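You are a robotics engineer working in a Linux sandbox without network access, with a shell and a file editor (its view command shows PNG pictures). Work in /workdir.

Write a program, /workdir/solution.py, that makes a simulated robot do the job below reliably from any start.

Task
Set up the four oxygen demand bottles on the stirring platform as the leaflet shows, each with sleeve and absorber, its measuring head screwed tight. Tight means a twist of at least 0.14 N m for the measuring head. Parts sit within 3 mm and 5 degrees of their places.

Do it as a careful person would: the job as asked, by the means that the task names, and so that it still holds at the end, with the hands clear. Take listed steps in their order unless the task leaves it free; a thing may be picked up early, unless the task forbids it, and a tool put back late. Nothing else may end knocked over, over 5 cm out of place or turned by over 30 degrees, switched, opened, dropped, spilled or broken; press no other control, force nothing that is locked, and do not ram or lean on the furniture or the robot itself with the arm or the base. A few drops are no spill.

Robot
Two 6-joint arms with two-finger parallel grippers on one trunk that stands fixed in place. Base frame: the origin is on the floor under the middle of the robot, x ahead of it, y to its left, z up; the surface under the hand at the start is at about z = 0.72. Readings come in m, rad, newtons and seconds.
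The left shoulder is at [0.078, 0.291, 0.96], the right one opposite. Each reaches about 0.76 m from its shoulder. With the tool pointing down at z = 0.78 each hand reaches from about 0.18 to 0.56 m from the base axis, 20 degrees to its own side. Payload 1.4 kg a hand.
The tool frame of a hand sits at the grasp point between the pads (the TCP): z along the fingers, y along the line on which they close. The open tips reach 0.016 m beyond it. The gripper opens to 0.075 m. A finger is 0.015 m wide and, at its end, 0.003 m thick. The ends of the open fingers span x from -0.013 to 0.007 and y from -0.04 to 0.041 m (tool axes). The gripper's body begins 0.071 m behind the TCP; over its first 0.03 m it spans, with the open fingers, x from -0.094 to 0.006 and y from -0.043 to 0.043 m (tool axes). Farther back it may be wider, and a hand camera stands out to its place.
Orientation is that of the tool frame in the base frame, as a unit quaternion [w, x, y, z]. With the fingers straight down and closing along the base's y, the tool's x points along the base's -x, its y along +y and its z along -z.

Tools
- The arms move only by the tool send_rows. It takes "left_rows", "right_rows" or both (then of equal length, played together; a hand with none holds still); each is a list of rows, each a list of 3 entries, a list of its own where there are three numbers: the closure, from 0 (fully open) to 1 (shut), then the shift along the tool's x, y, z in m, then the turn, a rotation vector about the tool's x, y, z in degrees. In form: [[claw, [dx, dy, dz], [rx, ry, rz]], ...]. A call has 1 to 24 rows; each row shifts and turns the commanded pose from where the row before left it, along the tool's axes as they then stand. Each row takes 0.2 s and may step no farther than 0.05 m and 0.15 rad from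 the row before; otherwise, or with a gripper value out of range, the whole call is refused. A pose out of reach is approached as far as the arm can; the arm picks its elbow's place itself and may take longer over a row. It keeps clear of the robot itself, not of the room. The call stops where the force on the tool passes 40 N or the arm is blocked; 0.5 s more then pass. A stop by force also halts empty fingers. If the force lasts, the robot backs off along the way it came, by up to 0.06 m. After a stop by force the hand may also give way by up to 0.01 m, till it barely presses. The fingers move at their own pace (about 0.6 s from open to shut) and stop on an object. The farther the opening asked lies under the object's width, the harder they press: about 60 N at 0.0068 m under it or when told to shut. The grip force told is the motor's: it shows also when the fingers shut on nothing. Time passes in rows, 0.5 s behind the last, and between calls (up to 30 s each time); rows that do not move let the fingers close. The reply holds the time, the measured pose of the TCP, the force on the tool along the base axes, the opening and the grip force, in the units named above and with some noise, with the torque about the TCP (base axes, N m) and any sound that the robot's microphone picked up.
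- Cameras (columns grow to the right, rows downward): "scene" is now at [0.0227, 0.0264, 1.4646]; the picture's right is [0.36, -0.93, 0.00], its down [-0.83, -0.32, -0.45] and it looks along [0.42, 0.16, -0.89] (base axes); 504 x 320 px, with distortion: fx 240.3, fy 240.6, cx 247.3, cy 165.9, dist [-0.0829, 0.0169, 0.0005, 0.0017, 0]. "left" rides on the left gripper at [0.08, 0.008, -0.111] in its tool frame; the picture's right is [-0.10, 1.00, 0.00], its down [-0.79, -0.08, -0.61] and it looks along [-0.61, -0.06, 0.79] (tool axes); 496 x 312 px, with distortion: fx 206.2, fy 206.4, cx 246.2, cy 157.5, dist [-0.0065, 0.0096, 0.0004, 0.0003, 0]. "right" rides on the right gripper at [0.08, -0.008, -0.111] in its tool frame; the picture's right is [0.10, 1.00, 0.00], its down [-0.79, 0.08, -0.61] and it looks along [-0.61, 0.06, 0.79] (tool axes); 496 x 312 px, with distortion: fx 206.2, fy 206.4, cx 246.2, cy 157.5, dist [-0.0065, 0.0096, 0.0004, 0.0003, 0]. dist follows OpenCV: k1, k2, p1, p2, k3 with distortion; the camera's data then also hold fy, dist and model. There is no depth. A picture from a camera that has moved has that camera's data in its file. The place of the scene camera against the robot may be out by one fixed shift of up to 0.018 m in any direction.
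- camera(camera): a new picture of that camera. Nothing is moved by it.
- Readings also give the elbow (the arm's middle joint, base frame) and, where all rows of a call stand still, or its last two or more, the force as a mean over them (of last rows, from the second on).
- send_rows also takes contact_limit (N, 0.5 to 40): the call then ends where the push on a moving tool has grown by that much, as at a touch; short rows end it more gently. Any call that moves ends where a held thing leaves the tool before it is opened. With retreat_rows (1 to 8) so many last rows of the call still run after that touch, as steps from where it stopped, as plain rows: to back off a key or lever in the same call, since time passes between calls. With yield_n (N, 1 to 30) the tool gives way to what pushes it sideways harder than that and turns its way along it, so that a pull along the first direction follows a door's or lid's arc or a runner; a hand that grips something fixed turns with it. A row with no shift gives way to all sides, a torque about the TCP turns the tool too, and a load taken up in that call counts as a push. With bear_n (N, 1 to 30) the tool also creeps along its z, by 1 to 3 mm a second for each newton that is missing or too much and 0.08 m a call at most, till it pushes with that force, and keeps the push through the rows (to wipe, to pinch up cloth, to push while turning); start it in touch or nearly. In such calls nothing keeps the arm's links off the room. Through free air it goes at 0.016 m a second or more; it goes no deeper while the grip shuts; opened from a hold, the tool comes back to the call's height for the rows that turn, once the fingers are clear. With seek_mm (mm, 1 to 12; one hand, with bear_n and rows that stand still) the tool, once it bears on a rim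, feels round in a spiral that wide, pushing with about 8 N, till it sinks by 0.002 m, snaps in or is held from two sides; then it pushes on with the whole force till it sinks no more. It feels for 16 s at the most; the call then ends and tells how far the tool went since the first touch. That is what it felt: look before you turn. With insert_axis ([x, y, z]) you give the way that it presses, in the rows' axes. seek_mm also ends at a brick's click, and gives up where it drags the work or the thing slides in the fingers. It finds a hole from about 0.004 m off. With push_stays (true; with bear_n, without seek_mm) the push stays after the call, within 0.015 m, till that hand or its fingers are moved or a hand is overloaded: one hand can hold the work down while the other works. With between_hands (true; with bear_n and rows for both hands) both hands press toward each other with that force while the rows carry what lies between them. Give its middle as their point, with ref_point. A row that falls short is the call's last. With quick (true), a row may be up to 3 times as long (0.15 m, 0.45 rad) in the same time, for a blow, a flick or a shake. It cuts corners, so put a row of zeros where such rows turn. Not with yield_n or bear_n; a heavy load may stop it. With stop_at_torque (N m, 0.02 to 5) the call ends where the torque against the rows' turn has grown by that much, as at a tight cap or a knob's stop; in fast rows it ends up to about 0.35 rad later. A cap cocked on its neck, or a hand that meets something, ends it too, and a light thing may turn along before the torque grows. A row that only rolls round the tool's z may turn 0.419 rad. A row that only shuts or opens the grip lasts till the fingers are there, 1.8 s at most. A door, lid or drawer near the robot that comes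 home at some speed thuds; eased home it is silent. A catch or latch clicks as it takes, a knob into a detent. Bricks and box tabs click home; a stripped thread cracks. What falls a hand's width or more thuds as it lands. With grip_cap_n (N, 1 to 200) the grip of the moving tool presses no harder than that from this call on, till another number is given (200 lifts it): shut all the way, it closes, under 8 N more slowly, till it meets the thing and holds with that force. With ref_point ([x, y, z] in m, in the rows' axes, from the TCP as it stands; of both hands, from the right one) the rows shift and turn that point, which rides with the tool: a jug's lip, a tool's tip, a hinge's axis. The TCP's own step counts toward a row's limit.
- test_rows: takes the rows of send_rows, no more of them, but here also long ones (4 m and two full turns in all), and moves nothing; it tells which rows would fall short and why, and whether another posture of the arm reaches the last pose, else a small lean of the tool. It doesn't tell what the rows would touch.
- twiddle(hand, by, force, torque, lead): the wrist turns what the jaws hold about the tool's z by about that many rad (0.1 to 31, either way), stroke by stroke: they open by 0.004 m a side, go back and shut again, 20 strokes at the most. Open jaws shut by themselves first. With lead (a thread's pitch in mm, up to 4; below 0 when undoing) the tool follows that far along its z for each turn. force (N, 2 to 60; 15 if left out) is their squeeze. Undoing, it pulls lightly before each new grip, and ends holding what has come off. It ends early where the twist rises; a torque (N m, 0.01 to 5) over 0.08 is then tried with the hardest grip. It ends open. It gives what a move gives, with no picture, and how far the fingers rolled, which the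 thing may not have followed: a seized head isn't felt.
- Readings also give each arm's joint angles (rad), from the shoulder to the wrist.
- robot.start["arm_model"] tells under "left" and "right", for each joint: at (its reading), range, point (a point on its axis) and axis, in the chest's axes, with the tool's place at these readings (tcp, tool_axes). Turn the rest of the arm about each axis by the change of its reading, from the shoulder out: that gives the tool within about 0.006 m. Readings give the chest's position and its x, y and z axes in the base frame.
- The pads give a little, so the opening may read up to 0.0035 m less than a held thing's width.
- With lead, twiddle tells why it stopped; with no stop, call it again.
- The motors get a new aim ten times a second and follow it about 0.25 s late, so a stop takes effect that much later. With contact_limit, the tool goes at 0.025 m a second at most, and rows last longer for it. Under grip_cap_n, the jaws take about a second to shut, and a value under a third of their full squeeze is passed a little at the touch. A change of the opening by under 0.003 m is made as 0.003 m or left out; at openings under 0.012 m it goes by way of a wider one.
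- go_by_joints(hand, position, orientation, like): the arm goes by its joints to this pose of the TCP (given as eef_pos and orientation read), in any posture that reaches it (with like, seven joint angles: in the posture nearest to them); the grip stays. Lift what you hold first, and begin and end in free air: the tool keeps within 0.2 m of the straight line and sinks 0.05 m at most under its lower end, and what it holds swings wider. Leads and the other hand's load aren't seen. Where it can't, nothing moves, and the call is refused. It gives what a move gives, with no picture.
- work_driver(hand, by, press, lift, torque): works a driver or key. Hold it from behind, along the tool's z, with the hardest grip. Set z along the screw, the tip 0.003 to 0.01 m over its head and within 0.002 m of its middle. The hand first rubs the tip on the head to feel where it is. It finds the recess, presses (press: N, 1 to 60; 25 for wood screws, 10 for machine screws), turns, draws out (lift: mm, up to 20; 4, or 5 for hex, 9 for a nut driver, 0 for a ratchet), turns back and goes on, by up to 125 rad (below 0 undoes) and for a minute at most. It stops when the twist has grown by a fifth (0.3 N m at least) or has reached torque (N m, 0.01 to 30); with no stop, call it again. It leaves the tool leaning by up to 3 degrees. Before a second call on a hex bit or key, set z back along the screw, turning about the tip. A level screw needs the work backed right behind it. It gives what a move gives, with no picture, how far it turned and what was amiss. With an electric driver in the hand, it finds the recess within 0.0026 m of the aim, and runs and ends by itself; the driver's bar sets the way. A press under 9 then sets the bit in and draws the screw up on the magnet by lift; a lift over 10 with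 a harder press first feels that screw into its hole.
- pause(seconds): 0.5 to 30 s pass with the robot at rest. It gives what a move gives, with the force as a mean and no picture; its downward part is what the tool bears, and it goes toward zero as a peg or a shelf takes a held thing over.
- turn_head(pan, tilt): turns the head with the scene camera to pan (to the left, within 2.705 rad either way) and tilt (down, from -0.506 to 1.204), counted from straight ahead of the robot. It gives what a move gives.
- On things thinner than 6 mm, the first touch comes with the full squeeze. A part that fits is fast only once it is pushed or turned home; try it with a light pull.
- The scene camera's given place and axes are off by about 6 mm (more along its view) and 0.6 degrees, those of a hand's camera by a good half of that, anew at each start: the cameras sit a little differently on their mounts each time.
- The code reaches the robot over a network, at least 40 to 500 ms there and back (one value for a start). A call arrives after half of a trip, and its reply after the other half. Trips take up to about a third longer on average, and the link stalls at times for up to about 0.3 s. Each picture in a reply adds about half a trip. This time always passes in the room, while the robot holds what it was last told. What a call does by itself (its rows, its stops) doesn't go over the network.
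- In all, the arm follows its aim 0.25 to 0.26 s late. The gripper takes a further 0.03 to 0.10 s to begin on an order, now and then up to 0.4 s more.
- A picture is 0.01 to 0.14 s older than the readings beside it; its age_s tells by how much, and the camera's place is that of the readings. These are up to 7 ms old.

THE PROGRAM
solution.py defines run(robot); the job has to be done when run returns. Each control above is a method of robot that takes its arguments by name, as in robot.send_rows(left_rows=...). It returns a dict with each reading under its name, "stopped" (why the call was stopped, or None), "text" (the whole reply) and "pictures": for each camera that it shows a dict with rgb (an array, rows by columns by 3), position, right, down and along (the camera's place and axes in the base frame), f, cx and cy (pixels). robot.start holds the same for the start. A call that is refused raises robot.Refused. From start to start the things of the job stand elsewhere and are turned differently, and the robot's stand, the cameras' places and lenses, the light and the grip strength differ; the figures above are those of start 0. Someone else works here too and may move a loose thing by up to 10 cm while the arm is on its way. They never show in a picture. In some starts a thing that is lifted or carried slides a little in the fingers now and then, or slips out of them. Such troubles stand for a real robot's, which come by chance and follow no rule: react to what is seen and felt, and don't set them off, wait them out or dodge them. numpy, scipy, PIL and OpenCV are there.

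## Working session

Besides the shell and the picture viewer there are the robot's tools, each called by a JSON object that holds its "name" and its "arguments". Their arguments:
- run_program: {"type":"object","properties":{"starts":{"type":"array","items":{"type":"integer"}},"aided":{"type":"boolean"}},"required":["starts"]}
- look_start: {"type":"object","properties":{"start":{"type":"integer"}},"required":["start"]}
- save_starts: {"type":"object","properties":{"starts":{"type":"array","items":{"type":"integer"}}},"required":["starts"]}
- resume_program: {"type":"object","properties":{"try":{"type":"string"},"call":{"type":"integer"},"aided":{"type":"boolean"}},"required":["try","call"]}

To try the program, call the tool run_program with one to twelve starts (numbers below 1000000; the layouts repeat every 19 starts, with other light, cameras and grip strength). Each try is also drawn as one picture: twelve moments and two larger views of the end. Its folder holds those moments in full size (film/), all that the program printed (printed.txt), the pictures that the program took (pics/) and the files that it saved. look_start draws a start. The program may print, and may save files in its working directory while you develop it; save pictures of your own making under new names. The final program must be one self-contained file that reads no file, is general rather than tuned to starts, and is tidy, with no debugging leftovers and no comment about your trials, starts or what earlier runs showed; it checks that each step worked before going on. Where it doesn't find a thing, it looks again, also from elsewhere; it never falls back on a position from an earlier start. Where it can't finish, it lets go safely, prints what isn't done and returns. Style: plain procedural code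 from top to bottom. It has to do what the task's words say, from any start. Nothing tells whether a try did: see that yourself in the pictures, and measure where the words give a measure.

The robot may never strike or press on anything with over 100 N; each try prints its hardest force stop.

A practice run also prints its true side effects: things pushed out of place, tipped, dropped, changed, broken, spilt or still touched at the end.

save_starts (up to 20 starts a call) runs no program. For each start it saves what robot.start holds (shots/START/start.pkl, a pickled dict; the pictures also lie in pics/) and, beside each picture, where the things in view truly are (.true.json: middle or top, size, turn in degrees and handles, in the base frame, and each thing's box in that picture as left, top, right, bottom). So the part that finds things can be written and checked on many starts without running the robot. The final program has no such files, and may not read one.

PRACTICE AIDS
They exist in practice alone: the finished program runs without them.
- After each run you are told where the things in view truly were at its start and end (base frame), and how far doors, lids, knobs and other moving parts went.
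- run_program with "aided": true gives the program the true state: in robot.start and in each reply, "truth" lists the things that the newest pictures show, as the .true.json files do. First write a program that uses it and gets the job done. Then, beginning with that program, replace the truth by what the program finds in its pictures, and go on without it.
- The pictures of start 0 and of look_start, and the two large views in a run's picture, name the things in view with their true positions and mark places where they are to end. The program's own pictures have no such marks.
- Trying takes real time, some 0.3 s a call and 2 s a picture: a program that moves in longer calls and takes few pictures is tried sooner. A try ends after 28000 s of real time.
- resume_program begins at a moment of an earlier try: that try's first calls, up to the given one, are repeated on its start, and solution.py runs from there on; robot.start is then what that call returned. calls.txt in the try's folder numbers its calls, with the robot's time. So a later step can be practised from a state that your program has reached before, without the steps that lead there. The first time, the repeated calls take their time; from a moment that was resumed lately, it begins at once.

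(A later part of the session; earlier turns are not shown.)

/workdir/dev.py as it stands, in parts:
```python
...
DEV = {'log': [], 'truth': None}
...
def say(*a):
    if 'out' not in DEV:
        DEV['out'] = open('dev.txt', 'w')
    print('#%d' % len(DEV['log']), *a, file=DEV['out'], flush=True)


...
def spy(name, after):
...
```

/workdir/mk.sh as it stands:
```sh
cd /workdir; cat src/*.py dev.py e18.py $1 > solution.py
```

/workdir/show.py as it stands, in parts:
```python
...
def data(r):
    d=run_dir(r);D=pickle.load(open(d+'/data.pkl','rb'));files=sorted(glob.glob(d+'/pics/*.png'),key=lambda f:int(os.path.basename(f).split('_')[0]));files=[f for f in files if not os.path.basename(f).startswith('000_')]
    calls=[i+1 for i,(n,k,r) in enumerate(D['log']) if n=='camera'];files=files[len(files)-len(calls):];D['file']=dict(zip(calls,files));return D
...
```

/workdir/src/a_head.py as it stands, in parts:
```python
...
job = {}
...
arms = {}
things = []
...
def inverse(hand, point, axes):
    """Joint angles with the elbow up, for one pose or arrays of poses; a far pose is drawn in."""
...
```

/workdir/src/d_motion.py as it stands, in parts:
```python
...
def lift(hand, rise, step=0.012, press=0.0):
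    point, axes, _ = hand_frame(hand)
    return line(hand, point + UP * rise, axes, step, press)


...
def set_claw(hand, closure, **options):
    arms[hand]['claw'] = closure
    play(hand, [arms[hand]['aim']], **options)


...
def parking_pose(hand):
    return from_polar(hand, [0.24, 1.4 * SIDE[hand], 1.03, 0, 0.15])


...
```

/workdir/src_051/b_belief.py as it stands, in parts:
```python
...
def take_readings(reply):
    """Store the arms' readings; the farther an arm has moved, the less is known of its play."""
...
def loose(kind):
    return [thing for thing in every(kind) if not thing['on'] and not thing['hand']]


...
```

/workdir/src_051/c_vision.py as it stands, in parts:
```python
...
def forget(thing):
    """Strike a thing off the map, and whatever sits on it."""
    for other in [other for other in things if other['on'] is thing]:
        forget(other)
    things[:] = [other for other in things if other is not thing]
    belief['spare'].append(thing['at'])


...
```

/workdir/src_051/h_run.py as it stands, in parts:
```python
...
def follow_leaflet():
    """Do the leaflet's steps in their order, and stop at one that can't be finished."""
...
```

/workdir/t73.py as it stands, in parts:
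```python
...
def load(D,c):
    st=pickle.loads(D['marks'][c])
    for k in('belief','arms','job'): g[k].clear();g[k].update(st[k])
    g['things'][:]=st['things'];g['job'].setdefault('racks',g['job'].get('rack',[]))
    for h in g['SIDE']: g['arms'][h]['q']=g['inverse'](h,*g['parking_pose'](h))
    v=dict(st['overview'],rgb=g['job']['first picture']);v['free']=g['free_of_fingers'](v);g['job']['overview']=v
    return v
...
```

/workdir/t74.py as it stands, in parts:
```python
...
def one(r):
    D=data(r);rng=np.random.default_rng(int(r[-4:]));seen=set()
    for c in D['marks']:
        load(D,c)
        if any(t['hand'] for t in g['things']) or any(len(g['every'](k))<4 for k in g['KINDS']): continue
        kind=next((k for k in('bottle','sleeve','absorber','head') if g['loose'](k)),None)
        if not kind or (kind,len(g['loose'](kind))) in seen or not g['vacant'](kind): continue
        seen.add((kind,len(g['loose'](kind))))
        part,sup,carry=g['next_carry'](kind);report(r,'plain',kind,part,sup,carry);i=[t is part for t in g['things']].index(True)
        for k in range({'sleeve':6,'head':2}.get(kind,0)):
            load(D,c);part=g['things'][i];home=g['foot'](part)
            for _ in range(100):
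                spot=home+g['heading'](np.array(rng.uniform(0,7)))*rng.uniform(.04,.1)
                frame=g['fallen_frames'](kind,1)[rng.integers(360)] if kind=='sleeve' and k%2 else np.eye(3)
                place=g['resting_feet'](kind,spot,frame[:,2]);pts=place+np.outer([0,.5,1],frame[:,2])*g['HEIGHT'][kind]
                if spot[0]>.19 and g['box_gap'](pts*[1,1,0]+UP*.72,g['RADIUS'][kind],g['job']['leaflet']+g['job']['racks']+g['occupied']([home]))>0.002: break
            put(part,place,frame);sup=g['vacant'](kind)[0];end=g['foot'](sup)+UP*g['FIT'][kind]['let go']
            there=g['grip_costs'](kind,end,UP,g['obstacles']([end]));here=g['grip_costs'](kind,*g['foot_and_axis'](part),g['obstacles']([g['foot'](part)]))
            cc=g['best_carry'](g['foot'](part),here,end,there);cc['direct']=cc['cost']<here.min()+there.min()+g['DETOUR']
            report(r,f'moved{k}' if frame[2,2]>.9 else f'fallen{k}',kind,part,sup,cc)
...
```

```bash
cd /workdir; for s in 9520 9524 9534; do echo "=== $s"; grep -v " look \| new \|seated True" runs/054_start$s/dev.txt | cut -c1-200 | tail -n +41 | grep -E "b2[0-9]|TRUTH|TAKE|put_down|RECOVER|>>|lower False"; done; cat > e28.py <<'E'


plain_fill = fill
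DEV['most'] = 9


def fill(kind):
    if kind == 'sleeve':
        raise SystemError('bottles done')
    say('TRUTH', [(np.round(x['centre'], 3).tolist(), x['tilt']) for x in DEV['truth'] or [] if 'bottle' in x['name'] and x['centre'][2] < .8])
    return plain_fill(kind)


spy('put_down', lambda r, *a: say('put_down', r))
spy('take', lambda r, part, hand, az, slant: say('TAKE', r, hand, np.degrees([az, slant]).round()))
E
sh mk.sh e28.py
```

```text
=== 9520
#330 TRUTH [([0.435, 0.585, 0.782], 0), ([0.654, 0.589, 0.748], 90)]
#330 CARRY b21 [0.7035 0.5588 0.7469] r0 left [-40.   6.  85.] 4.0
#347 close_in True left b21 [-0.6, -0.4, -2.6]
#349 take True b21 open 0.0554 57.0
#349 TAKE True left [  6. -40.]
#362 line_up True b21 err [1.1, 1.1, -0.6] in hand [1.8, 0.2, -79.4] [1.  0.7] open 0.0554 TRUE  dz -2.5 tilt 2
#367 line_up True b21 err [0.8, -0.4, -1.1] in hand [1.6, 0.4, -79.5] [1.1 0.8] open 0.0554 TRUE  dz -1.0 tilt 2
#374 TRUTH [([0.435, 0.585, 0.782], 0)]
#394 TAKE True left [46. 20.]
=== 9524
#260 inspect True b20
#260 TRUTH [([0.63, 0.606, 0.748], 90)]
#263 CARRY b20 [0.6316 0.6742 0.7471] None left [-52.  33.  30.] 7.7
#274 close_in True left b20 [0.5, 0.1, 2.8]
#276 take True b20 open 0.0541 45.3
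#276 TAKE True left [ 33. -52.]
#317 line_up True b20 err [0.7, -0.6, 1.1] in hand [-26.9, 0.1, -80.0] [ 0.  13.1] open 0.0541 TRUE  dz -35.9 tilt 89
#320 lower False [8.6, 10.1, 6.6]
#325 put_down True
#325 TRUTH [([0.391, 0.587, 0.748], 90)]
#325 CARRY b20 [0.4574 0.6208 0.7472] r0 left [-44.  31.  99.] 2.3
#339 close_in True left b20 [-0.4, -0.6, -1.0]
#341 take True b20 open 0.0554 50.8
#341 TAKE True left [ 31. -44.]
#359 line_up True b20 err [0.4, 1.0, -1.2] in hand [2.8, 0.2, -75.5] [ 0.8 -1. ] open 0.0554 TRUE  dz -2.5 tilt 2
#368 line_up True b20 err [-0.3, 0.3, -0.6] in hand [3.1, 0.4, -75.5] [ 0.9 -1.2] open 0.0554 TRUE  dz -1.1 tilt 1
=== 9534
#223 TRUTH [([0.72, 0.377, 0.748], 90)]
#223 CARRY b20 [0.7215 0.4394 0.7466] r0 left [-44.  12.  90.] 6.8
#240 close_in True left b20 [-0.3, 0.5, -1.1]
#242 take True b20 open 0.0554 49.8
#242 TAKE True left [ 12. -44.]
#257 line_up True b20 err [0.3, 0.1, 1.0] in hand [-6.1, 0.1, -82.7] [-0.1  0.8] open 0.0554 TRUE  dz -0.6 tilt 1
#263 line_up True b20 err [-0.5, -0.6, -0.6] in hand [-6.4, 0.1, -82.6] [-0.1  1. ] open 0.0554 TRUE  dz -0.0 tilt 0
```

{"name": "run_program", "arguments": {"starts": [9500], "aided": true}}

```text
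start 9500: the program ran to its end; ended at 269 s after 183 calls; force stops 0; side effects: none; picture: runs/055_start9500/film.png
truly, at the start (base frame, m): stirring platform middle [0.564, 0.13, 0.741], turned -86.0 degrees; oxygen demand bottle middle [0.642, 0.442, 0.782], turned 9.0 degrees; rubber sleeve middle [0.463, 0.381, 0.743], turned -30.0 degrees; absorber capsule middle [0.38, 0.062, 0.752], turned -62.0 degrees; oxygen demand bottle middle [0.633, 0.61, 0.782], turned 112.0 degrees; rubber sleeve middle [0.517, 0.396, 0.743], turned -96.0 degrees; absorber capsule middle [0.399, 0.025, 0.752], turned -62.0 degrees; oxygen demand bottle middle [0.502, 0.515, 0.782], turned -10.0 degrees; rubber sleeve middle [0.608, 0.364, 0.743], turned -72.0 degrees; absorber capsule middle [0.419, -0.012, 0.752], turned -62.0 degrees; oxygen demand bottle middle [0.364, 0.433, 0.782], turned 98.0 degrees; rubber sleeve middle [0.486, -0.123, 0.743], turned 152.0 degrees; absorber capsule middle [0.438, -0.049, 0.752], turned -62.0 degrees; measuring head middle [0.31, -0.121, 0.747], turned 170.0 degrees; measuring head middle [0.362, -0.212, 0.747], turned -86.0 degrees; measuring head middle [0.757, -0.218, 0.747], turned 129.0 degrees
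truly, at the end (base frame, m): stirring platform middle [0.564, 0.13, 0.741], turned -86.0 degrees; oxygen demand bottle middle [0.574, -0.003, 0.81], turned -39.0 degrees; rubber sleeve middle [0.463, 0.381, 0.743], turned -30.0 degrees; absorber capsule middle [0.38, 0.062, 0.752], turned -62.0 degrees; oxygen demand bottle middle [0.555, 0.262, 0.81], turned 39.0 degrees; rubber sleeve middle [0.517, 0.396, 0.743], turned -96.0 degrees; absorber capsule middle [0.399, 0.025, 0.752], turned -62.0 degrees; oxygen demand bottle middle [0.562, 0.174, 0.81], turned -82.0 degrees; rubber sleeve middle [0.608, 0.364, 0.743], turned -72.0 degrees; absorber capsule middle [0.419, -0.012, 0.752], turned -62.0 degrees; oxygen demand bottle middle [0.566, 0.086, 0.81], turned 19.0 degrees; rubber sleeve middle [0.486, -0.123, 0.743], turned 152.0 degrees; absorber capsule middle [0.438, -0.049, 0.752], turned -62.0 degrees; measuring head middle [0.31, -0.121, 0.747], turned 170.0 degrees; measuring head middle [0.362, -0.212, 0.747], turned -86.0 degrees; measuring head middle [0.757, -0.218, 0.747], turned 129.0 degrees
ile "solution.py", line 2360, in dev_main
    real_run(robot)
    ~~~~~~~~^^^^^^^
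  File "solution.py", line 2277, in run
    follow_leaflet()
    ~~~~~~~~~~~~~~^^
  File "solution.py", line 2250, in follow_leaflet
    fill(kind)
    ~~~~^^^^^^
  File "solution.py", line 2446, in fill
    raise SystemError('bottles done')
SystemError: bottles done

calls 183 cpu 14
```

```bash
cd /workdir; cp solution_051.py solution.py; d=$(ls -dt runs/*start9500 | head -1); echo $d; grep -v " look \| new \|seated True\|lower True\|let_go" $d/dev.txt | cut -c1-200
```

```text
runs/055_start9500
#27 TRUTH [([0.642, 0.442, 0.782], 0), ([0.633, 0.61, 0.782], 0), ([0.502, 0.515, 0.782], 0), ([0.364, 0.433, 0.782], 0)]
#27 CARRY b13 [0.6408 0.4541 0.7199] r3 left [ 40.  15. -30.] 0.1
#38 close_in True left b13 [-0.2, 0.2, -2.8]
#40 take True b13 open 0.0552 59.6
#40 TAKE True left [15. 40.]
#55 line_up True b13 err [-1.0, 0.4, -0.4] in hand [-1.0, -0.0, -73.8] [-0.   0.5] open 0.0546 TRUE  dz -0.5 tilt 1
#65 line_up True b13 err [-0.4, -0.3, -1.0] in hand [-1.2, -0.0, -73.6] [-0.   0.5] open 0.0546 TRUE  dz -1.0 tilt 1
#72 TRUTH [([0.633, 0.61, 0.782], 0), ([0.502, 0.515, 0.782], 0), ([0.364, 0.433, 0.782], 0)]
#72 CARRY b12 [0.3593 0.4424 0.7201] r2 left [ 32.  25. -54.] 0.2
#82 close_in True left b12 [-0.1, 0.2, -1.4]
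#84 take True b12 open 0.0537 60.1
#84 TAKE True left [25. 32.]
#93 line_up True b12 err [0.3, 0.3, 1.4] in hand [-0.1, 0.0, -74.7] [-0. -0.] open 0.0537 TRUE  dz -0.6 tilt 1
#105 line_up True b12 err [1.1, -0.7, -0.3] in hand [0.1, -0.0, -75.0] [-0.1 -0.1] open 0.0537 TRUE  dz 0.2 tilt 1
#112 TRUTH [([0.633, 0.61, 0.782], 0), ([0.502, 0.515, 0.782], 0)]
#112 CARRY b15 [0.4967 0.5242 0.72  ] r0 left [ 36.  27. -45.] 0.3
#121 close_in True left b15 [-0.3, 0.7, -0.7]
#123 take True b15 open 0.0549 60.1
#123 TAKE True left [27. 36.]
#133 line_up True b15 err [-1.1, -0.4, 0.6] in hand [-0.4, -0.1, -75.5] [-0.1  0.7] open 0.0549 TRUE  dz 0.4 tilt 0
#139 line_up True b15 err [0.9, -0.3, 0.6] in hand [-0.2, -0.1, -75.6] [-0.1  0.6] open 0.0549 TRUE  dz -0.7 tilt 1
#146 TRUTH [([0.633, 0.61, 0.782], 0)]
#146 CARRY b14 [0.6268 0.6191 0.7202] r1 left [ 48.  29. -44.] 0.5
#157 close_in True left b14 [-0.8, 0.1, -1.3]
#159 take True b14 open 0.0549 60.1
#159 TAKE True left [29. 48.]
#169 line_up True b14 err [-0.5, 1.0, -1.5] in hand [0.0, 0.0, -75.4] [0.1 0.2] open 0.0549 TRUE  dz -0.4 tilt 1
#176 line_up True b14 err [-0.2, -0.1, -0.6] in hand [-0.1, 0.0, -75.6] [0.1 0.1] open 0.0549 TRUE  dz -0.3 tilt 1
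```

```bash
cd /workdir; python3 - <<'E'
import pickle,base64,zlib
D=pickle.load(open('runs/055_start9500/data.pkl','rb'));print(list(D['marks']))
b=base64.b64encode(zlib.compress(D['marks'][146])).decode();print(len(b))
open('e29.py','w').write(open('e28.py').read()+'''

def dev_main(robot):
    import base64, zlib
    st = pickle.loads(zlib.decompress(base64.b64decode(SAVED)))
    for k in ('belief', 'arms', 'job'):
        globals()[k].clear()
        globals()[k].update(st[k])
    things[:] = st['things']
    job['robot'] = robot
    take_readings(robot.start)
    DEV['n'] = 30
    for hand, arm in arms.items():
        arm.update(aim=arm['q'].copy(), load=0.0, borne=0.0, parked=hand == 'right')
    arms['right']['aim'] = inverse('right', *parking_pose('right'))
    forget(loose('bottle')[0])
    set_claw('left', 0.0)
    lift('left', 0.05)
    follow_leaflet()


SAVED = "%s"
'''%b)
E
sh mk.sh e29.py
```

```text
[27, 72, 112, 146]
946920
```

{"name": "resume_program", "arguments": {"try": "051_start9500", "call": 208, "aided": true}}

```text
start 9500: the program ran to its end; ended at 589 s after 160 calls; force stops 0; side effects: none; picture: runs/056_start9500/film.png
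truly, at the start (base frame, m): stirring platform middle [0.564, 0.13, 0.741], turned -86.0 degrees; oxygen demand bottle middle [0.642, 0.442, 0.782], turned 9.0 degrees; rubber sleeve middle [0.463, 0.381, 0.743], turned -30.0 degrees; absorber capsule middle [0.38, 0.062, 0.752], turned -62.0 degrees; oxygen demand bottle middle [0.633, 0.61, 0.782], turned 112.0 degrees; rubber sleeve middle [0.517, 0.396, 0.743], turned -96.0 degrees; absorber capsule middle [0.399, 0.025, 0.752], turned -62.0 degrees; oxygen demand bottle middle [0.502, 0.515, 0.782], turned -10.0 degrees; rubber sleeve middle [0.608, 0.364, 0.743], turned -72.0 degrees; absorber capsule middle [0.419, -0.012, 0.752], turned -62.0 degrees; oxygen demand bottle middle [0.364, 0.433, 0.782], turned 98.0 degrees; rubber sleeve middle [0.486, -0.123, 0.743], turned 152.0 degrees; absorber capsule middle [0.438, -0.049, 0.752], turned -62.0 degrees; measuring head middle [0.31, -0.121, 0.747], turned 170.0 degrees; measuring head middle [0.362, -0.212, 0.747], turned -86.0 degrees; measuring head middle [0.757, -0.218, 0.747], turned 129.0 degrees
truly, at the end (base frame, m): stirring platform middle [0.564, 0.13, 0.741], turned -86.0 degrees; oxygen demand bottle middle [0.574, -0.002, 0.81], turned -38.0 degrees; rubber sleeve middle [0.463, 0.381, 0.743], turned -30.0 degrees; absorber capsule middle [0.38, 0.062, 0.752], turned -62.0 degrees; oxygen demand bottle middle [0.555, 0.262, 0.81], turned 18.0 degrees; rubber sleeve middle [0.517, 0.396, 0.743], turned -96.0 degrees; absorber capsule middle [0.399, 0.025, 0.752], turned -62.0 degrees; oxygen demand bottle middle [0.56, 0.173, 0.81], turned -40.0 degrees; rubber sleeve middle [0.608, 0.364, 0.743], turned -72.0 degrees; absorber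 capsule middle [0.419, -0.012, 0.752], turned -62.0 degrees; oxygen demand bottle middle [0.567, 0.086, 0.81], turned 19.0 degrees; rubber sleeve middle [0.486, -0.123, 0.743], turned 152.0 degrees; absorber capsule middle [0.438, -0.049, 0.752], turned -62.0 degrees; measuring head middle [0.31, -0.121, 0.747], turned 170.0 degrees; measuring head middle [0.362, -0.212, 0.747], turned -86.0 degrees; measuring head middle [0.757, -0.218, 0.747], turned 129.0 degrees
ion.py", line 2351, in run
    dev_main(Tap(robot))
    ~~~~~~~~^^^^^^^^^^^^
  File "solution.py", line 2471, in dev_main
    follow_leaflet()
    ~~~~~~~~~~~~~~^^
  File "solution.py", line 2250, in follow_leaflet
    fill(kind)
    ~~~~^^^^^^
  File "solution.py", line 2446, in fill
    raise SystemError('bottles done')
SystemError: bottles done

calls 160 cpu 21
```

```bash
cd /workdir; cp solution_051.py solution.py; d=$(ls -dt runs/*start9500 | head -1); echo $d; grep -v " look \| new " $d/dev.txt | cut -c1-200
```

```text
runs/056_start9500
#25 fit bottle 0.9 [0.692 0.706 0.747] [ 0.64  0.77 -0.  ]
#32 fit bottle 0.9 [0.692 0.706 0.747] [ 0.64  0.77 -0.  ]
#32 TRUTH [([0.696, 0.693, 0.748], 90)]
#36 CARRY b31 [0.651  0.6579 0.7468] None left [144.  -1.  53.] 8.1
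#49 close_in True left b31 [0.4, -0.7, -1.8]
#51 take True b31 open 0.0549 59.6
#51 TAKE True left [ -1. 144.]
#75 line_up True b31 err [-0.8, 0.6, -1.0] in hand [1.1, 0.0, -14.6] [0.1 1.1] open 0.0549 TRUE  dz -38.8 tilt 89
#76 lower True [1.4, -0.0, 2.1]
#76 let_go 0.0549 59.3
#81 put_down True
#81 TRUTH [([0.401, 0.461, 0.748], 90)]
#81 CARRY b31 [0.3618 0.4162 0.7471] r1 left [ 76.  53. -28.] 2.0
#93 close_in True left b31 [-0.0, 0.4, 0.5]
#95 take True b31 open 0.0543 59.8
#95 TAKE True left [53. 76.]
#118 line_up True b31 err [1.4, -0.7, 1.1] in hand [-2.3, 0.2, -78.4] [0.2 3.6] open 0.0537 TRUE  dz -4.9 tilt 7
#128 line_up True b31 err [-0.6, -0.6, -0.3] in hand [-2.2, 0.2, -78.4] [0.1 3.4] open 0.0537 TRUE  dz -4.5 tilt 7
#129 lower True [0.1, 0.2, 1.3]
#132 lower False [8.8, -4.7, 8.1]
#149 line_up True b31 err [0.8, -0.2, -0.5] in hand [-11.0, 0.1, -78.6] [0.1 6. ] open 0.0537 TRUE  dz -0.3 tilt 1
#152 line_up True b31 err [-0.2, 0.2, 1.6] in hand [-11.1, 0.1, -78.8] [0.1 5.9] open 0.0537 TRUE  dz 0.6 tilt 1
#153 lower True [0.8, -0.6, 1.9]
#155 lower True [3.2, -0.7, -0.1]
#155 let_go 0.0537 57.7
#160 seated True b31 [0.2, -0.4, 0.0] [0. 0.] TRUE 0.748 0
```

```bash
cd /workdir; S=1 timeout 280 python3 t75.py head 2 > t75_h.txt; awk '{c[$4]++} END{for(k in c)print k,c[k]}' t75_h.txt; grep "+X" t75_h.txt | cut -d' ' -f2-; sed -i "s/for k in range({'sleeve':6,'head':2}.get(kind,0)):/for k in range({'sleeve':6,'head':2}.get(kind,0)*(len(sys.argv)<2)):/" t74.py; timeout 250 python3 t74.py plain > t74_p.txt; diff <(grep plain t74_new.txt | cut -d' ' -f1-8 | sort) <(grep plain t74_p.txt | cut -d' ' -f1-8| sort) | grep -c '^>'; grep -c plain t74_p.txt; diff <(grep plain t74_new.txt | cut -d' ' -f1-8 | sort) <(grep plain t74_p.txt | cut -d' ' -f1-8| sort) | head -20
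```

```text
far+S 13
blocked+S 7
D 68
far+X 3
blocked+X 3
d 58
15 792 blocked+X [0.6615 0.0368] reach 0.657 askew -12 gap 8 0.2
0 769 far+X [ 0.7999 -0.1596] reach 0.753 askew -156 gap 78 0.1
6 614 far+X [ 0.7634 -0.1931] reach 0.711 askew 60 gap 15 0.1
18 539 blocked+X [0.7015 0.0446] reach 0.691 askew 173 gap 65 0.2
18 935 far+X [ 0.8179 -0.0558] reach 0.796 askew 98 gap 217 0.1
9 934 blocked+X [ 0.6431 -0.2437] reach 0.586 askew -174 gap 18 0.2
0
304
```

```bash
cd /workdir; cat src/*.py > solution.py; cp solution.py solution_057.py; python3 -m py_compile solution.py && echo ok; python3 -m pyflakes solution.py 2>/dev/null; awk 'length>100' solution.py | wc -l; diff solution_051.py solution.py
```

```text
ok
0
134,136c134,136
< def tool(azimuth, tilt):
<     """Tool axes with a level closing line; the fingers lean from straight down toward azimuth."""
<     azimuth, tilt = np.broadcast_arrays(azimuth, tilt)
---
> def tool(azimuth, tilt, lean=0.0):
>     """Tool axes: the fingers tilt from straight down toward an azimuth, and lean to its left."""
>     azimuth, tilt, lean = np.broadcast_arrays(azimuth, tilt, lean)
138c138,139
<     return np.stack([-out * cos - UP * sin, np.cross(UP, out), out * sin - UP * cos], -1)
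---
>     up = UP * np.cos(lean)[..., None] - np.cross(UP, out) * np.sin(lean)[..., None]
>     return np.stack([-out * cos - up * sin, np.cross(up, out), out * sin - up * cos], -1)
141c142
< def azimuth_and_tilt(axes):
---
> def tool_angles(axes):
143c144,145
<     return azimuth, np.arctan2(axes[:, 2] @ heading(azimuth), -axes[2, 2])
---
>     x, _, z = heading(azimuth) @ axes
>     return azimuth, np.arctan2(z, -x), np.arcsin(axes[2, 1])
1259,1260c1261,1262
<     """Reach, swing and height about the shoulder, the tool's turn from the swing, and its tilt."""
<     azimuth, tilt = azimuth_and_tilt(axes)
---
>     """Reach, swing and height about the shoulder, and the tool's angles counted from the swing."""
>     azimuth, tilt, lean = tool_angles(axes)
1263c1265
<     return np.array([reach, swing, point[2], wrapped(azimuth - swing), tilt])
---
>     return np.array([reach, swing, point[2], wrapped(azimuth - swing), tilt, lean])
1267c1269
<     reach, swing, height, turn, tilt = np.moveaxis(np.asarray(polar, float), -1, 0)
---
>     reach, swing, height, turn, *slopes = np.moveaxis(np.asarray(polar, float), -1, 0)
1269c1271
<     return points, tool(swing + turn, tilt)
---
>     return points, tool(swing + turn, *slopes)
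1276c1278
<         count = np.abs((corner - path[-1]) / [0.03, 0.075, 0.025, 0.1, 0.07]).max()
---
>         count = np.abs((corner - path[-1]) / [0.03, 0.075, 0.025, 0.1, 0.07, 0.07]).max()
1362a1365,1374
> def lean_for(kind, axis, azimuth):
>     """On a fallen bottle the fingers close squarely, but lean toward the azimuth that is wanted."""
>     return 0.38 * (azimuth - aligned(axis, azimuth)) * (kind == 'bottle')
> 
> 
> def grip_axes(kind, axis, azimuth, slant):
>     square = aligned(axis, azimuth)
>     return tool(square, slant - pitch(axis, square), lean_for(kind, axis, azimuth))
> 
> 
1366a1379
>     A fallen bottle or head that is approached from its foot is gripped nearer to that.
1368,1372c1381,1387
<     azimuth, slant = np.broadcast_arrays(aligned(axis, azimuth), slant)
<     axes = tool(azimuth, slant - pitch(axis, azimuth))
<     cos, sin, degrees = np.cos(slant), np.sin(slant), np.degrees(slant)
<     x, z, height = 0 * cos, 0 * cos, 0 * cos + 0.077
<     if kind == 'head':
---
>     azimuth, slant = np.broadcast_arrays(azimuth, slant)
>     axes = grip_axes(kind, axis, azimuth, slant)
>     cos, sin, degrees, x = np.cos(slant), np.sin(slant), np.degrees(slant), np.zeros(slant.shape)
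>     if kind == 'bottle':
>         z = 0.018 * np.abs(lean_for(kind, axis, azimuth))
>         height = np.interp(np.abs(degrees), [100, 135], [0.077, 0.018])
>     elif kind == 'head':
1375c1390
<     elif kind != 'bottle':
---
>     else:
1399c1414,1417
<     """The cost of gripping a part by hand, slant and turn; what has failed there costs more."""
---
>     """The cost of gripping a part by hand, slant and turn; what has failed there costs more.
> 
>     A turn that points across a fallen part is left out, since it could mean either of its ends.
>     """
1402c1420,1421
<         azimuths = aligned(axis, bearing(shoulder(hand), place) + TURNS)
---
>         wanted = bearing(shoulder(hand), place) + TURNS
>         azimuths = aligned(axis, wanted)
1404,1405c1423,1424
<         easy = np.abs(tilts - 0.4) < 1.2
<         points, axes = grip_pose(kind, place, axis, azimuths, SLANTS[:, None])
---
>         easy = (np.abs(tilts - 0.4) < 1.2) & (np.abs(wanted - azimuths) < 1.25)
>         points, axes = grip_pose(kind, place, axis, wanted, SLANTS[:, None])
1406a1426
>         cost += 10 * lean_for(kind, axis, wanted) ** 2
1883,1884c1903,1904
<     lever, own_axis, azimuth = (spot - point) @ axes, own_axis @ axes, aligned(axis, azimuth)
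<     axes = tool(azimuth, np.arctan2(-own_axis[0], -own_axis[2]) - pitch(axis, azimuth))
---
>     lever, own_axis = (spot - point) @ axes, own_axis @ axes
>     axes = grip_axes(held(hand)['kind'], axis, azimuth, np.arctan2(-own_axis[0], -own_axis[2]))
```

{"name": "run_program", "arguments": {"starts": [9510,9511,9512,9513,9514,9515,9516,9517,9518,9519]}}

```text
start 9510: the program ran to its end; ended at 2497 s after 1337 calls; force stops 0; side effects: none; picture: runs/057_start9510/film.png
truly, at the start (base frame, m): stirring platform middle [0.443, 0.04, 0.741], turned -92.0 degrees; oxygen demand bottle middle [0.369, 0.332, 0.782], turned -76.0 degrees; rubber sleeve middle [0.234, 0.378, 0.743], turned 138.0 degrees; absorber capsule middle [0.268, 0.003, 0.752], turned -90.0 degrees; oxygen demand bottle middle [0.61, 0.333, 0.782], turned -166.0 degrees; rubber sleeve middle [0.227, 0.482, 0.743], turned 39.0 degrees; absorber capsule middle [0.268, -0.039, 0.752], turned -90.0 degrees; oxygen demand bottle middle [0.374, 0.518, 0.782], turned -97.0 degrees; rubber sleeve middle [0.292, 0.061, 0.743], turned 124.0 degrees; absorber capsule middle [0.268, -0.081, 0.752], turned -90.0 degrees; oxygen demand bottle middle [0.486, 0.456, 0.782], turned 51.0 degrees; rubber sleeve middle [0.238, -0.223, 0.743], turned 163.0 degrees; absorber capsule middle [0.268, -0.123, 0.752], turned -90.0 degrees; measuring head middle [0.386, -0.195, 0.747], turned -80.0 degrees; measuring head middle [0.544, -0.24, 0.747], turned 35.0 degrees; measuring head middle [0.363, -0.354, 0.747], turned 88.0 degrees
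truly, at the end (base frame, m): stirring platform middle [0.443, 0.04, 0.741], turned -92.0 degrees; oxygen demand bottle middle [0.438, -0.092, 0.81], turned 97.0 degrees; oxygen demand bottle middle [0.449, 0.171, 0.81], turned 34.0 degrees; oxygen demand bottle middle [0.442, -0.005, 0.81], turned 90.0 degrees; oxygen demand bottle middle [0.446, 0.083, 0.81], turned -161.0 degrees; measuring head middle [0.438, -0.092, 0.886], turned 147.0 degrees; measuring head middle [0.446, 0.083, 0.886], turned -54.0 degrees; measuring head middle [0.442, -0.005, 0.886], turned 82.0 degrees; measuring head middle [0.449, 0.171, 0.886], turned 135.0 degrees; yellow stopcock middle [0.265, 0.775, 0.749], turned -90.0 degrees; purple stopcock middle [0.265, 0.815, 0.749], turned -90.0 degrees; green cartridge middle [0.363, 0.755, 0.763], turned -90.0 degrees
Done: four bottles set up, with their heads tight.

start 9511: the program ran to its end; ended at 2132 s after 1303 calls; force stops 0; side effects: none; picture: runs/057_start9511/film.png
truly, at the start (base frame, m): stirring platform middle [0.457, 0.049, 0.741], turned -83.0 degrees; oxygen demand bottle middle [0.59, 0.223, 0.782], turned -91.0 degrees; rubber sleeve middle [0.462, 0.279, 0.743], turned 37.0 degrees; absorber capsule middle [0.331, -0.1, 0.752], turned -108.0 degrees; oxygen demand bottle middle [0.375, 0.341, 0.782], turned 179.0 degrees; rubber sleeve middle [0.284, 0.313, 0.743], turned 125.0 degrees; absorber capsule middle [0.318, -0.14, 0.752], turned -108.0 degrees; oxygen demand bottle middle [0.548, 0.414, 0.782], turned 80.0 degrees; rubber sleeve middle [0.245, 0.077, 0.743], turned -76.0 degrees; absorber capsule middle [0.306, -0.18, 0.752], turned -108.0 degrees; oxygen demand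 bottle middle [0.343, 0.425, 0.782], turned -156.0 degrees; rubber sleeve middle [0.603, 0.006, 0.743], turned 11.0 degrees; absorber capsule middle [0.293, -0.22, 0.752], turned -108.0 degrees; measuring head middle [0.434, -0.385, 0.747], turned 49.0 degrees; measuring head middle [0.576, -0.216, 0.747], turned -54.0 degrees; measuring head middle [0.556, -0.324, 0.747], turned 7.0 degrees
truly, at the end (base frame, m): stirring platform middle [0.457, 0.049, 0.741], turned -83.0 degrees; oxygen demand bottle middle [0.474, -0.083, 0.81], turned 105.0 degrees; oxygen demand bottle middle [0.452, 0.091, 0.81], turned 29.0 degrees; oxygen demand bottle middle [0.463, 0.004, 0.81], turned -107.0 degrees; oxygen demand bottle middle [0.44, 0.178, 0.81], turned -3.0 degrees; measuring head middle [0.463, 0.004, 0.886], turned -5.0 degrees; measuring head middle [0.452, 0.091, 0.886], turned -133.0 degrees; measuring head middle [0.44, 0.178, 0.886], turned -63.0 degrees; measuring head middle [0.474, -0.083, 0.886], turned 80.0 degrees; yellow stopcock middle [0.315, 0.725, 0.749], turned -90.0 degrees; purple stopcock middle [0.315, 0.765, 0.749], turned -90.0 degrees; green cartridge middle [0.413, 0.705, 0.763], turned -90.0 degrees
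Done: four bottles set up, with their heads tight.

start 9512: the program ran to its end; ended at 2184 s after 1318 calls; force stops 0; side effects: none; picture: runs/057_start9512/film.png
truly, at the start (base frame, m): stirring platform middle [0.486, 0.203, 0.741], turned -90.0 degrees; oxygen demand bottle middle [0.674, 0.5, 0.782], turned -40.0 degrees; rubber sleeve middle [0.56, 0.492, 0.743], turned 177.0 degrees; absorber capsule middle [0.279, 0.128, 0.752], turned -89.0 degrees; oxygen demand bottle middle [0.43, 0.721, 0.782], turned 143.0 degrees; rubber sleeve middle [0.592, 0.216, 0.743], turned -29.0 degrees; absorber capsule middle [0.279, 0.086, 0.752], turned -89.0 degrees; oxygen demand bottle middle [0.41, 0.621, 0.782], turned 106.0 degrees; rubber sleeve middle [0.335, 0.597, 0.743], turned 102.0 degrees; absorber capsule middle [0.28, 0.044, 0.752], turned -89.0 degrees; oxygen demand bottle middle [0.451, 0.5, 0.782], turned -19.0 degrees; rubber sleeve middle [0.375, 0.377, 0.743], turned -28.0 degrees; absorber capsule middle [0.281, 0.002, 0.752], turned -89.0 degrees; measuring head middle [0.348, -0.144, 0.747], turned 47.0 degrees; measuring head middle [0.376, 0.056, 0.747], turned -48.0 degrees; measuring head middle [0.61, -0.184, 0.747], turned 167.0 degrees
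truly, at the end (base frame, m): stirring platform middle [0.486, 0.203, 0.741], turned -90.0 degrees; oxygen demand bottle middle [0.486, 0.158, 0.81], turned 117.0 degrees; oxygen demand bottle middle [0.486, 0.245, 0.81], turned -89.0 degrees; oxygen demand bottle middle [0.485, 0.335, 0.81], turned -10.0 degrees; oxygen demand bottle middle [0.488, 0.071, 0.81], turned 157.0 degrees; measuring head middle [0.486, 0.245, 0.886], turned -79.0 degrees; measuring head middle [0.488, 0.071, 0.886], turned -151.0 degrees; measuring head middle [0.486, 0.158, 0.886], turned 76.0 degrees; measuring head middle [0.485, 0.335, 0.886], turned -56.0 degrees; sleeve holder middle [0.318, 0.35, 0.731], turned -90.0 degrees
Done: four bottles set up, with their heads tight.

start 9513: the program ran to its end; ended at 2029 s after 1222 calls; force stops 0; side effects: none; picture: runs/057_start9513/film.png
truly, at the start (base frame, m): stirring platform middle [0.39, 0.172, 0.741], turned -95.0 degrees; oxygen demand bottle middle [0.452, 0.609, 0.782], turned 159.0 degrees; rubber sleeve middle [0.266, 0.215, 0.743], turned -77.0 degrees; absorber capsule middle [0.272, 0.143, 0.752], turned -106.0 degrees; oxygen demand bottle middle [0.429, 0.456, 0.782], turned 60.0 degrees; rubber sleeve middle [0.547, 0.41, 0.743], turned 13.0 degrees; absorber capsule middle [0.26, 0.103, 0.752], turned -106.0 degrees; oxygen demand bottle middle [0.327, 0.562, 0.782], turned -116.0 degrees; rubber sleeve middle [0.202, 0.286, 0.743], turned 100.0 degrees; absorber capsule middle [0.249, 0.062, 0.752], turned -106.0 degrees; oxygen demand bottle middle [0.636, 0.506, 0.782], turned 165.0 degrees; rubber sleeve middle [0.51, 0.111, 0.743], turned 133.0 degrees; absorber capsule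 middle [0.237, 0.022, 0.752], turned -106.0 degrees; measuring head middle [0.28, -0.098, 0.747], turned 95.0 degrees; measuring head middle [0.521, 0.033, 0.747], turned -83.0 degrees; measuring head middle [0.481, -0.075, 0.747], turned -62.0 degrees
truly, at the end (base frame, m): stirring platform middle [0.39, 0.172, 0.741], turned -95.0 degrees; oxygen demand bottle middle [0.403, 0.305, 0.81], turned 39.0 degrees; oxygen demand bottle middle [0.379, 0.041, 0.81], turned -145.0 degrees; oxygen demand bottle middle [0.395, 0.215, 0.81], turned 15.0 degrees; oxygen demand bottle middle [0.386, 0.127, 0.81], turned -7.0 degrees; measuring head middle [0.403, 0.305, 0.886], turned 36.0 degrees; measuring head middle [0.395, 0.215, 0.886], turned 150.0 degrees; measuring head middle [0.379, 0.041, 0.886], turned -176.0 degrees; measuring head middle [0.386, 0.127, 0.886], turned -72.0 degrees; sleeve holder middle [0.268, 0.35, 0.731], turned -90.0 degrees
Done: four bottles set up, with their heads tight.

start 9514: the program ran to its end; ended at 2169 s after 1270 calls; force stops 0; side effects: none; picture: runs/057_start9514/film.png
truly, at the start (base frame, m): stirring platform middle [0.412, 0.202, 0.741], turned -87.0 degrees; oxygen demand bottle middle [0.224, 0.582, 0.782], turned 147.0 degrees; rubber sleeve middle [0.389, 0.425, 0.743], turned -146.0 degrees; absorber capsule middle [0.293, 0.148, 0.752], turned -106.0 degrees; oxygen demand bottle middle [0.506, 0.471, 0.782], turned -179.0 degrees; rubber sleeve middle [0.248, 0.226, 0.743], turned 71.0 degrees; absorber capsule middle [0.281, 0.108, 0.752], turned -106.0 degrees; oxygen demand bottle middle [0.414, 0.501, 0.782], turned -173.0 degrees; rubber sleeve middle [0.294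, 0.348, 0.743], turned 59.0 degrees; absorber capsule middle [0.27, 0.068, 0.752], turned -106.0 degrees; oxygen demand bottle middle [0.51, 0.632, 0.782], turned -179.0 degrees; rubber sleeve middle [0.531, 0.316, 0.743], turned -131.0 degrees; absorber capsule middle [0.258, 0.027, 0.752], turned -106.0 degrees; measuring head middle [0.389, -0.049, 0.747], turned -67.0 degrees; measuring head middle [0.3, -0.079, 0.747], turned -56.0 degrees; measuring head middle [0.528, -0.151, 0.747], turned -177.0 degrees
truly, at the end (base frame, m): stirring platform middle [0.412, 0.201, 0.741], turned -87.0 degrees; oxygen demand bottle middle [0.42, 0.07, 0.81], turned -59.0 degrees; oxygen demand bottle middle [0.405, 0.333, 0.81], turned 92.0 degrees; oxygen demand bottle middle [0.411, 0.245, 0.81], turned -13.0 degrees; oxygen demand bottle middle [0.415, 0.156, 0.81], turned -24.0 degrees; measuring head middle [0.405, 0.333, 0.886], turned -153.0 degrees; measuring head middle [0.411, 0.245, 0.886], turned -173.0 degrees; measuring head middle [0.415, 0.156, 0.886], turned 95.0 degrees; measuring head middle [0.42, 0.07, 0.886], turned -30.0 degrees; sleeve holder middle [0.261, 0.382, 0.731], turned -90.0 degrees
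Done: four bottles set up, with their heads tight.

start 9515: the program ran to its end; ended at 2470 s after 1366 calls; force stops 0; side effects: none; picture: runs/057_start9515/film.png
truly, at the start (base frame, m): stirring platform middle [0.519, 0.051, 0.741], turned 93.0 degrees; oxygen demand bottle middle [0.474, 0.534, 0.782], turned 151.0 degrees; rubber sleeve middle [0.291, 0.227, 0.743], turned 76.0 degrees; absorber capsule middle [0.311, 0.068, 0.752], turned -79.0 degrees; oxygen demand bottle middle [0.357, 0.58, 0.782], turned 151.0 degrees; rubber sleeve middle [0.31, 0.362, 0.743], turned 152.0 degrees; absorber capsule middle [0.319, 0.027, 0.752], turned -79.0 degrees; oxygen demand bottle middle [0.447, 0.356, 0.782], turned 121.0 degrees; rubber sleeve middle [0.442, 0.425, 0.743], turned 3.0 degrees; absorber capsule middle [0.327, -0.014, 0.752], turned -79.0 degrees; oxygen demand bottle middle [0.754, 0.452, 0.782], turned 95.0 degrees; rubber sleeve middle [0.548, 0.374, 0.743], turned 6.0 degrees; absorber capsule middle [0.334, -0.056, 0.752], turned -79.0 degrees; measuring head middle [0.556, -0.21, 0.747], turned -80.0 degrees; measuring head middle [0.402, -0.189, 0.747], turned -46.0 degrees; measuring head middle [0.63, -0.046, 0.747], turned -10.0 degrees
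truly, at the end (base frame, m): stirring platform middle [0.519, 0.051, 0.741], turned 93.0 degrees; oxygen demand bottle middle [0.511, 0.182, 0.81], turned -51.0 degrees; oxygen demand bottle middle [0.517, 0.094, 0.81], turned -43.0 degrees; oxygen demand bottle middle [0.521, 0.007, 0.81], turned 18.0 degrees; oxygen demand bottle middle [0.528, -0.081, 0.81], turned -96.0 degrees; measuring head middle [0.517, 0.094, 0.886], turned -167.0 degrees; measuring head middle [0.511, 0.182, 0.886], turned -138.0 degrees; measuring head middle [0.521, 0.007, 0.886], turned -63.0 degrees; measuring head middle [0.528, -0.081, 0.886], turned 103.0 degrees
Done: four bottles set up, with their heads tight.

start 9516: the program ran to its end; ended at 2330 s after 1364 calls; force stops 0; side effects: none; picture: runs/057_start9516/film.png
truly, at the start (base frame, m): stirring platform middle [0.481, -0.009, 0.741], turned 75.0 degrees; oxygen demand bottle middle [0.545, 0.344, 0.782], turned 169.0 degrees; rubber sleeve middle [0.254, 0.144, 0.743], turned 138.0 degrees; absorber capsule middle [0.315, 0.067, 0.752], turned -86.0 degrees; oxygen demand bottle middle [0.397, 0.243, 0.782], turned 76.0 degrees; rubber sleeve middle [0.385, 0.35, 0.743], turned -152.0 degrees; absorber capsule middle [0.317, 0.025, 0.752], turned -86.0 degrees; oxygen demand bottle middle [0.463, 0.473, 0.782], turned 139.0 degrees; rubber sleeve middle [0.353, 0.409, 0.743], turned -81.0 degrees; absorber capsule middle [0.32, -0.017, 0.752], turned -86.0 degrees; oxygen demand bottle middle [0.498, 0.564, 0.782], turned 80.0 degrees; rubber sleeve middle [0.575, 0.25, 0.743], turned -88.0 degrees; absorber capsule middle [0.323, -0.059, 0.752], turned -86.0 degrees; measuring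 head middle [0.313, -0.336, 0.747], turned 166.0 degrees; measuring head middle [0.305, -0.253, 0.747], turned 151.0 degrees; measuring head middle [0.714, -0.195, 0.747], turned -129.0 degrees
truly, at the end (base frame, m): stirring platform middle [0.481, -0.009, 0.741], turned 75.0 degrees; oxygen demand bottle middle [0.447, -0.137, 0.81], turned -17.0 degrees; oxygen demand bottle middle [0.47, -0.051, 0.81], turned -114.0 degrees; oxygen demand bottle middle [0.494, 0.033, 0.81], turned -93.0 degrees; oxygen demand bottle middle [0.517, 0.118, 0.81], turned -90.0 degrees; measuring head middle [0.447, -0.137, 0.886], turned 114.0 degrees; measuring head middle [0.517, 0.118, 0.886], turned 121.0 degrees; measuring head middle [0.494, 0.033, 0.886], turned 125.0 degrees; measuring head middle [0.47, -0.051, 0.886], turned -144.0 degrees; sleeve holder middle [0.318, 0.25, 0.731], turned -90.0 degrees
Done: four bottles set up, with their heads tight.

start 9517: the program ran to its end; ended at 2004 s after 1252 calls; force stops 0; side effects: none; picture: runs/057_start9517/film.png
truly, at the start (base frame, m): stirring platform middle [0.426, 0.115, 0.741], turned -89.0 degrees; oxygen demand bottle middle [0.359, 0.423, 0.782], turned 116.0 degrees; rubber sleeve middle [0.347, 0.338, 0.743], turned -25.0 degrees; absorber capsule middle [0.267, 0.109, 0.752], turned -87.0 degrees; oxygen demand bottle middle [0.239, 0.451, 0.782], turned 58.0 degrees; rubber sleeve middle [0.206, 0.071, 0.743], turned -18.0 degrees; absorber capsule middle [0.269, 0.067, 0.752], turned -87.0 degrees; oxygen demand bottle middle [0.435, 0.62, 0.782], turned 88.0 degrees; rubber sleeve middle [0.335, -0.165, 0.743], turned -49.0 degrees; absorber capsule middle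 [0.271, 0.025, 0.752], turned -87.0 degrees; oxygen demand bottle middle [0.5, 0.403, 0.782], turned -61.0 degrees; rubber sleeve middle [0.334, 0.169, 0.743], turned -82.0 degrees; absorber capsule middle [0.273, -0.017, 0.752], turned -87.0 degrees; measuring head middle [0.522, -0.123, 0.747], turned -62.0 degrees; measuring head middle [0.411, -0.143, 0.747], turned 154.0 degrees; measuring head middle [0.381, -0.273, 0.747], turned 8.0 degrees
truly, at the end (base frame, m): stirring platform middle [0.426, 0.115, 0.741], turned -89.0 degrees; oxygen demand bottle middle [0.428, 0.07, 0.81], turned -90.0 degrees; oxygen demand bottle middle [0.429, -0.017, 0.81], turned 179.0 degrees; oxygen demand bottle middle [0.427, 0.158, 0.81], turned -136.0 degrees; oxygen demand bottle middle [0.425, 0.246, 0.81], turned 114.0 degrees; measuring head middle [0.428, 0.07, 0.886], turned -134.0 degrees; measuring head middle [0.427, 0.158, 0.886], turned 57.0 degrees; measuring head middle [0.429, -0.017, 0.886], turned -69.0 degrees; measuring head middle [0.425, 0.246, 0.886], turned -96.0 degrees
Done: four bottles set up, with their heads tight.

start 9518: the program ran to its end; ended at 937 s after 538 calls; force stops 0; side effects: none; picture: runs/057_start9518/film.png
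truly, at the start (base frame, m): stirring platform middle [0.488, 0.252, 0.741], turned 125.0 degrees; rubber sleeve middle [0.238, 0.345, 0.743], turned 73.0 degrees; absorber capsule middle [0.34, 0.024, 0.752], turned -20.0 degrees; oxygen demand bottle middle [0.301, 0.419, 0.782], turned 47.0 degrees; rubber sleeve middle [0.227, 0.282, 0.743], turned 121.0 degrees; absorber capsule middle [0.38, 0.009, 0.752], turned -20.0 degrees; rubber sleeve middle [0.447, 0.08, 0.743], turned -117.0 degrees; absorber capsule middle [0.419, -0.006, 0.752], turned -20.0 degrees; oxygen demand bottle middle [0.126, 0.521, 0.782], turned 74.0 degrees; rubber sleeve middle [0.194, 0.17, 0.743], turned 106.0 degrees; absorber capsule middle [0.459, -0.02, 0.752], turned -20.0 degrees; measuring head middle [0.524, -0.122, 0.747], turned -95.0 degrees; measuring head middle [0.629, -0.144, 0.747], turned 23.0 degrees; measuring head middle [0.698, 0.003, 0.747], turned 96.0 degrees; measuring head middle [0.787, -0.111, 0.747], turned 117.0 degrees; sleeve holder middle [0.243, 0.217, 0.731], turned -41.0 degrees
truly, at the end (base frame, m): stirring platform middle [0.488, 0.252, 0.741], turned 125.0 degrees; oxygen demand bottle middle [0.413, 0.362, 0.81], turned -124.0 degrees; rubber sleeve middle [0.464, 0.288, 0.862], turned -1.0 degrees; absorber capsule middle [0.34, 0.024, 0.752], turned -20.0 degrees; oxygen demand bottle middle [0.464, 0.289, 0.81], turned -34.0 degrees; rubber sleeve middle [0.2, 0.276, 0.753], turned 124.0 degrees; absorber capsule middle [0.38, 0.009, 0.752], turned -20.0 degrees; oxygen demand bottle middle [0.564, 0.143, 0.81], turned -21.0 degrees; rubber sleeve middle [0.563, 0.142, 0.862], turned -105.0 degrees; absorber capsule middle [0.419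, -0.006, 0.752], turned -20.0 degrees; oxygen demand bottle middle [0.513, 0.216, 0.81], turned 28.0 degrees; rubber sleeve middle [0.513, 0.216, 0.862], turned -162.0 degrees; absorber capsule middle [0.459, -0.02, 0.752], turned -20.0 degrees; measuring head middle [0.524, -0.122, 0.747], turned -95.0 degrees; measuring head middle [0.629, -0.144, 0.747], turned 23.0 degrees; measuring head middle [0.698, 0.003, 0.747], turned 96.0 degrees
Not done: 1 of the sleeves not in place; 4 of the absorbers not in place; 4 of the heads not in place

start 9519: the program ran to its end; ended at 2234 s after 1403 calls; force stops 0; side effects: none; picture: runs/057_start9519/film.png
truly, at the start (base frame, m): stirring platform middle [0.564, 0.13, 0.741], turned -86.0 degrees; oxygen demand bottle middle [0.642, 0.443, 0.782], turned 9.0 degrees; rubber sleeve middle [0.463, 0.381, 0.743], turned -30.0 degrees; absorber capsule middle [0.38, 0.063, 0.752], turned -62.0 degrees; oxygen demand bottle middle [0.633, 0.611, 0.782], turned 112.0 degrees; rubber sleeve middle [0.517, 0.396, 0.743], turned -96.0 degrees; absorber capsule middle [0.399, 0.025, 0.752], turned -62.0 degrees; oxygen demand bottle middle [0.502, 0.515, 0.782], turned -10.0 degrees; rubber sleeve middle [0.608, 0.364, 0.743], turned -72.0 degrees; absorber capsule middle [0.419, -0.012, 0.752], turned -62.0 degrees; oxygen demand bottle middle [0.364, 0.434, 0.782], turned 98.0 degrees; rubber sleeve middle [0.487, -0.123, 0.743], turned 152.0 degrees; absorber capsule middle [0.438, -0.049, 0.752], turned -62.0 degrees; measuring head middle [0.31, -0.121, 0.747], turned 170.0 degrees; measuring head middle [0.362, -0.212, 0.747], turned -86.0 degrees; measuring head middle [0.757, -0.218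, 0.747], turned 129.0 degrees
truly, at the end (base frame, m): stirring platform middle [0.564, 0.13, 0.741], turned -86.0 degrees; oxygen demand bottle middle [0.573, -0.003, 0.81], turned -127.0 degrees; oxygen demand bottle middle [0.554, 0.26, 0.81], turned -37.0 degrees; oxygen demand bottle middle [0.561, 0.173, 0.81], turned 169.0 degrees; oxygen demand bottle middle [0.566, 0.085, 0.81], turned -30.0 degrees; measuring head middle [0.554, 0.26, 0.886], turned 149.0 degrees; measuring head middle [0.561, 0.173, 0.886], turned 150.0 degrees; measuring head middle [0.566, 0.085, 0.886], turned 127.0 degrees; measuring head middle [0.573, -0.003, 0.886], turned 148.0 degrees
Done: four bottles set up, with their heads tight.
```

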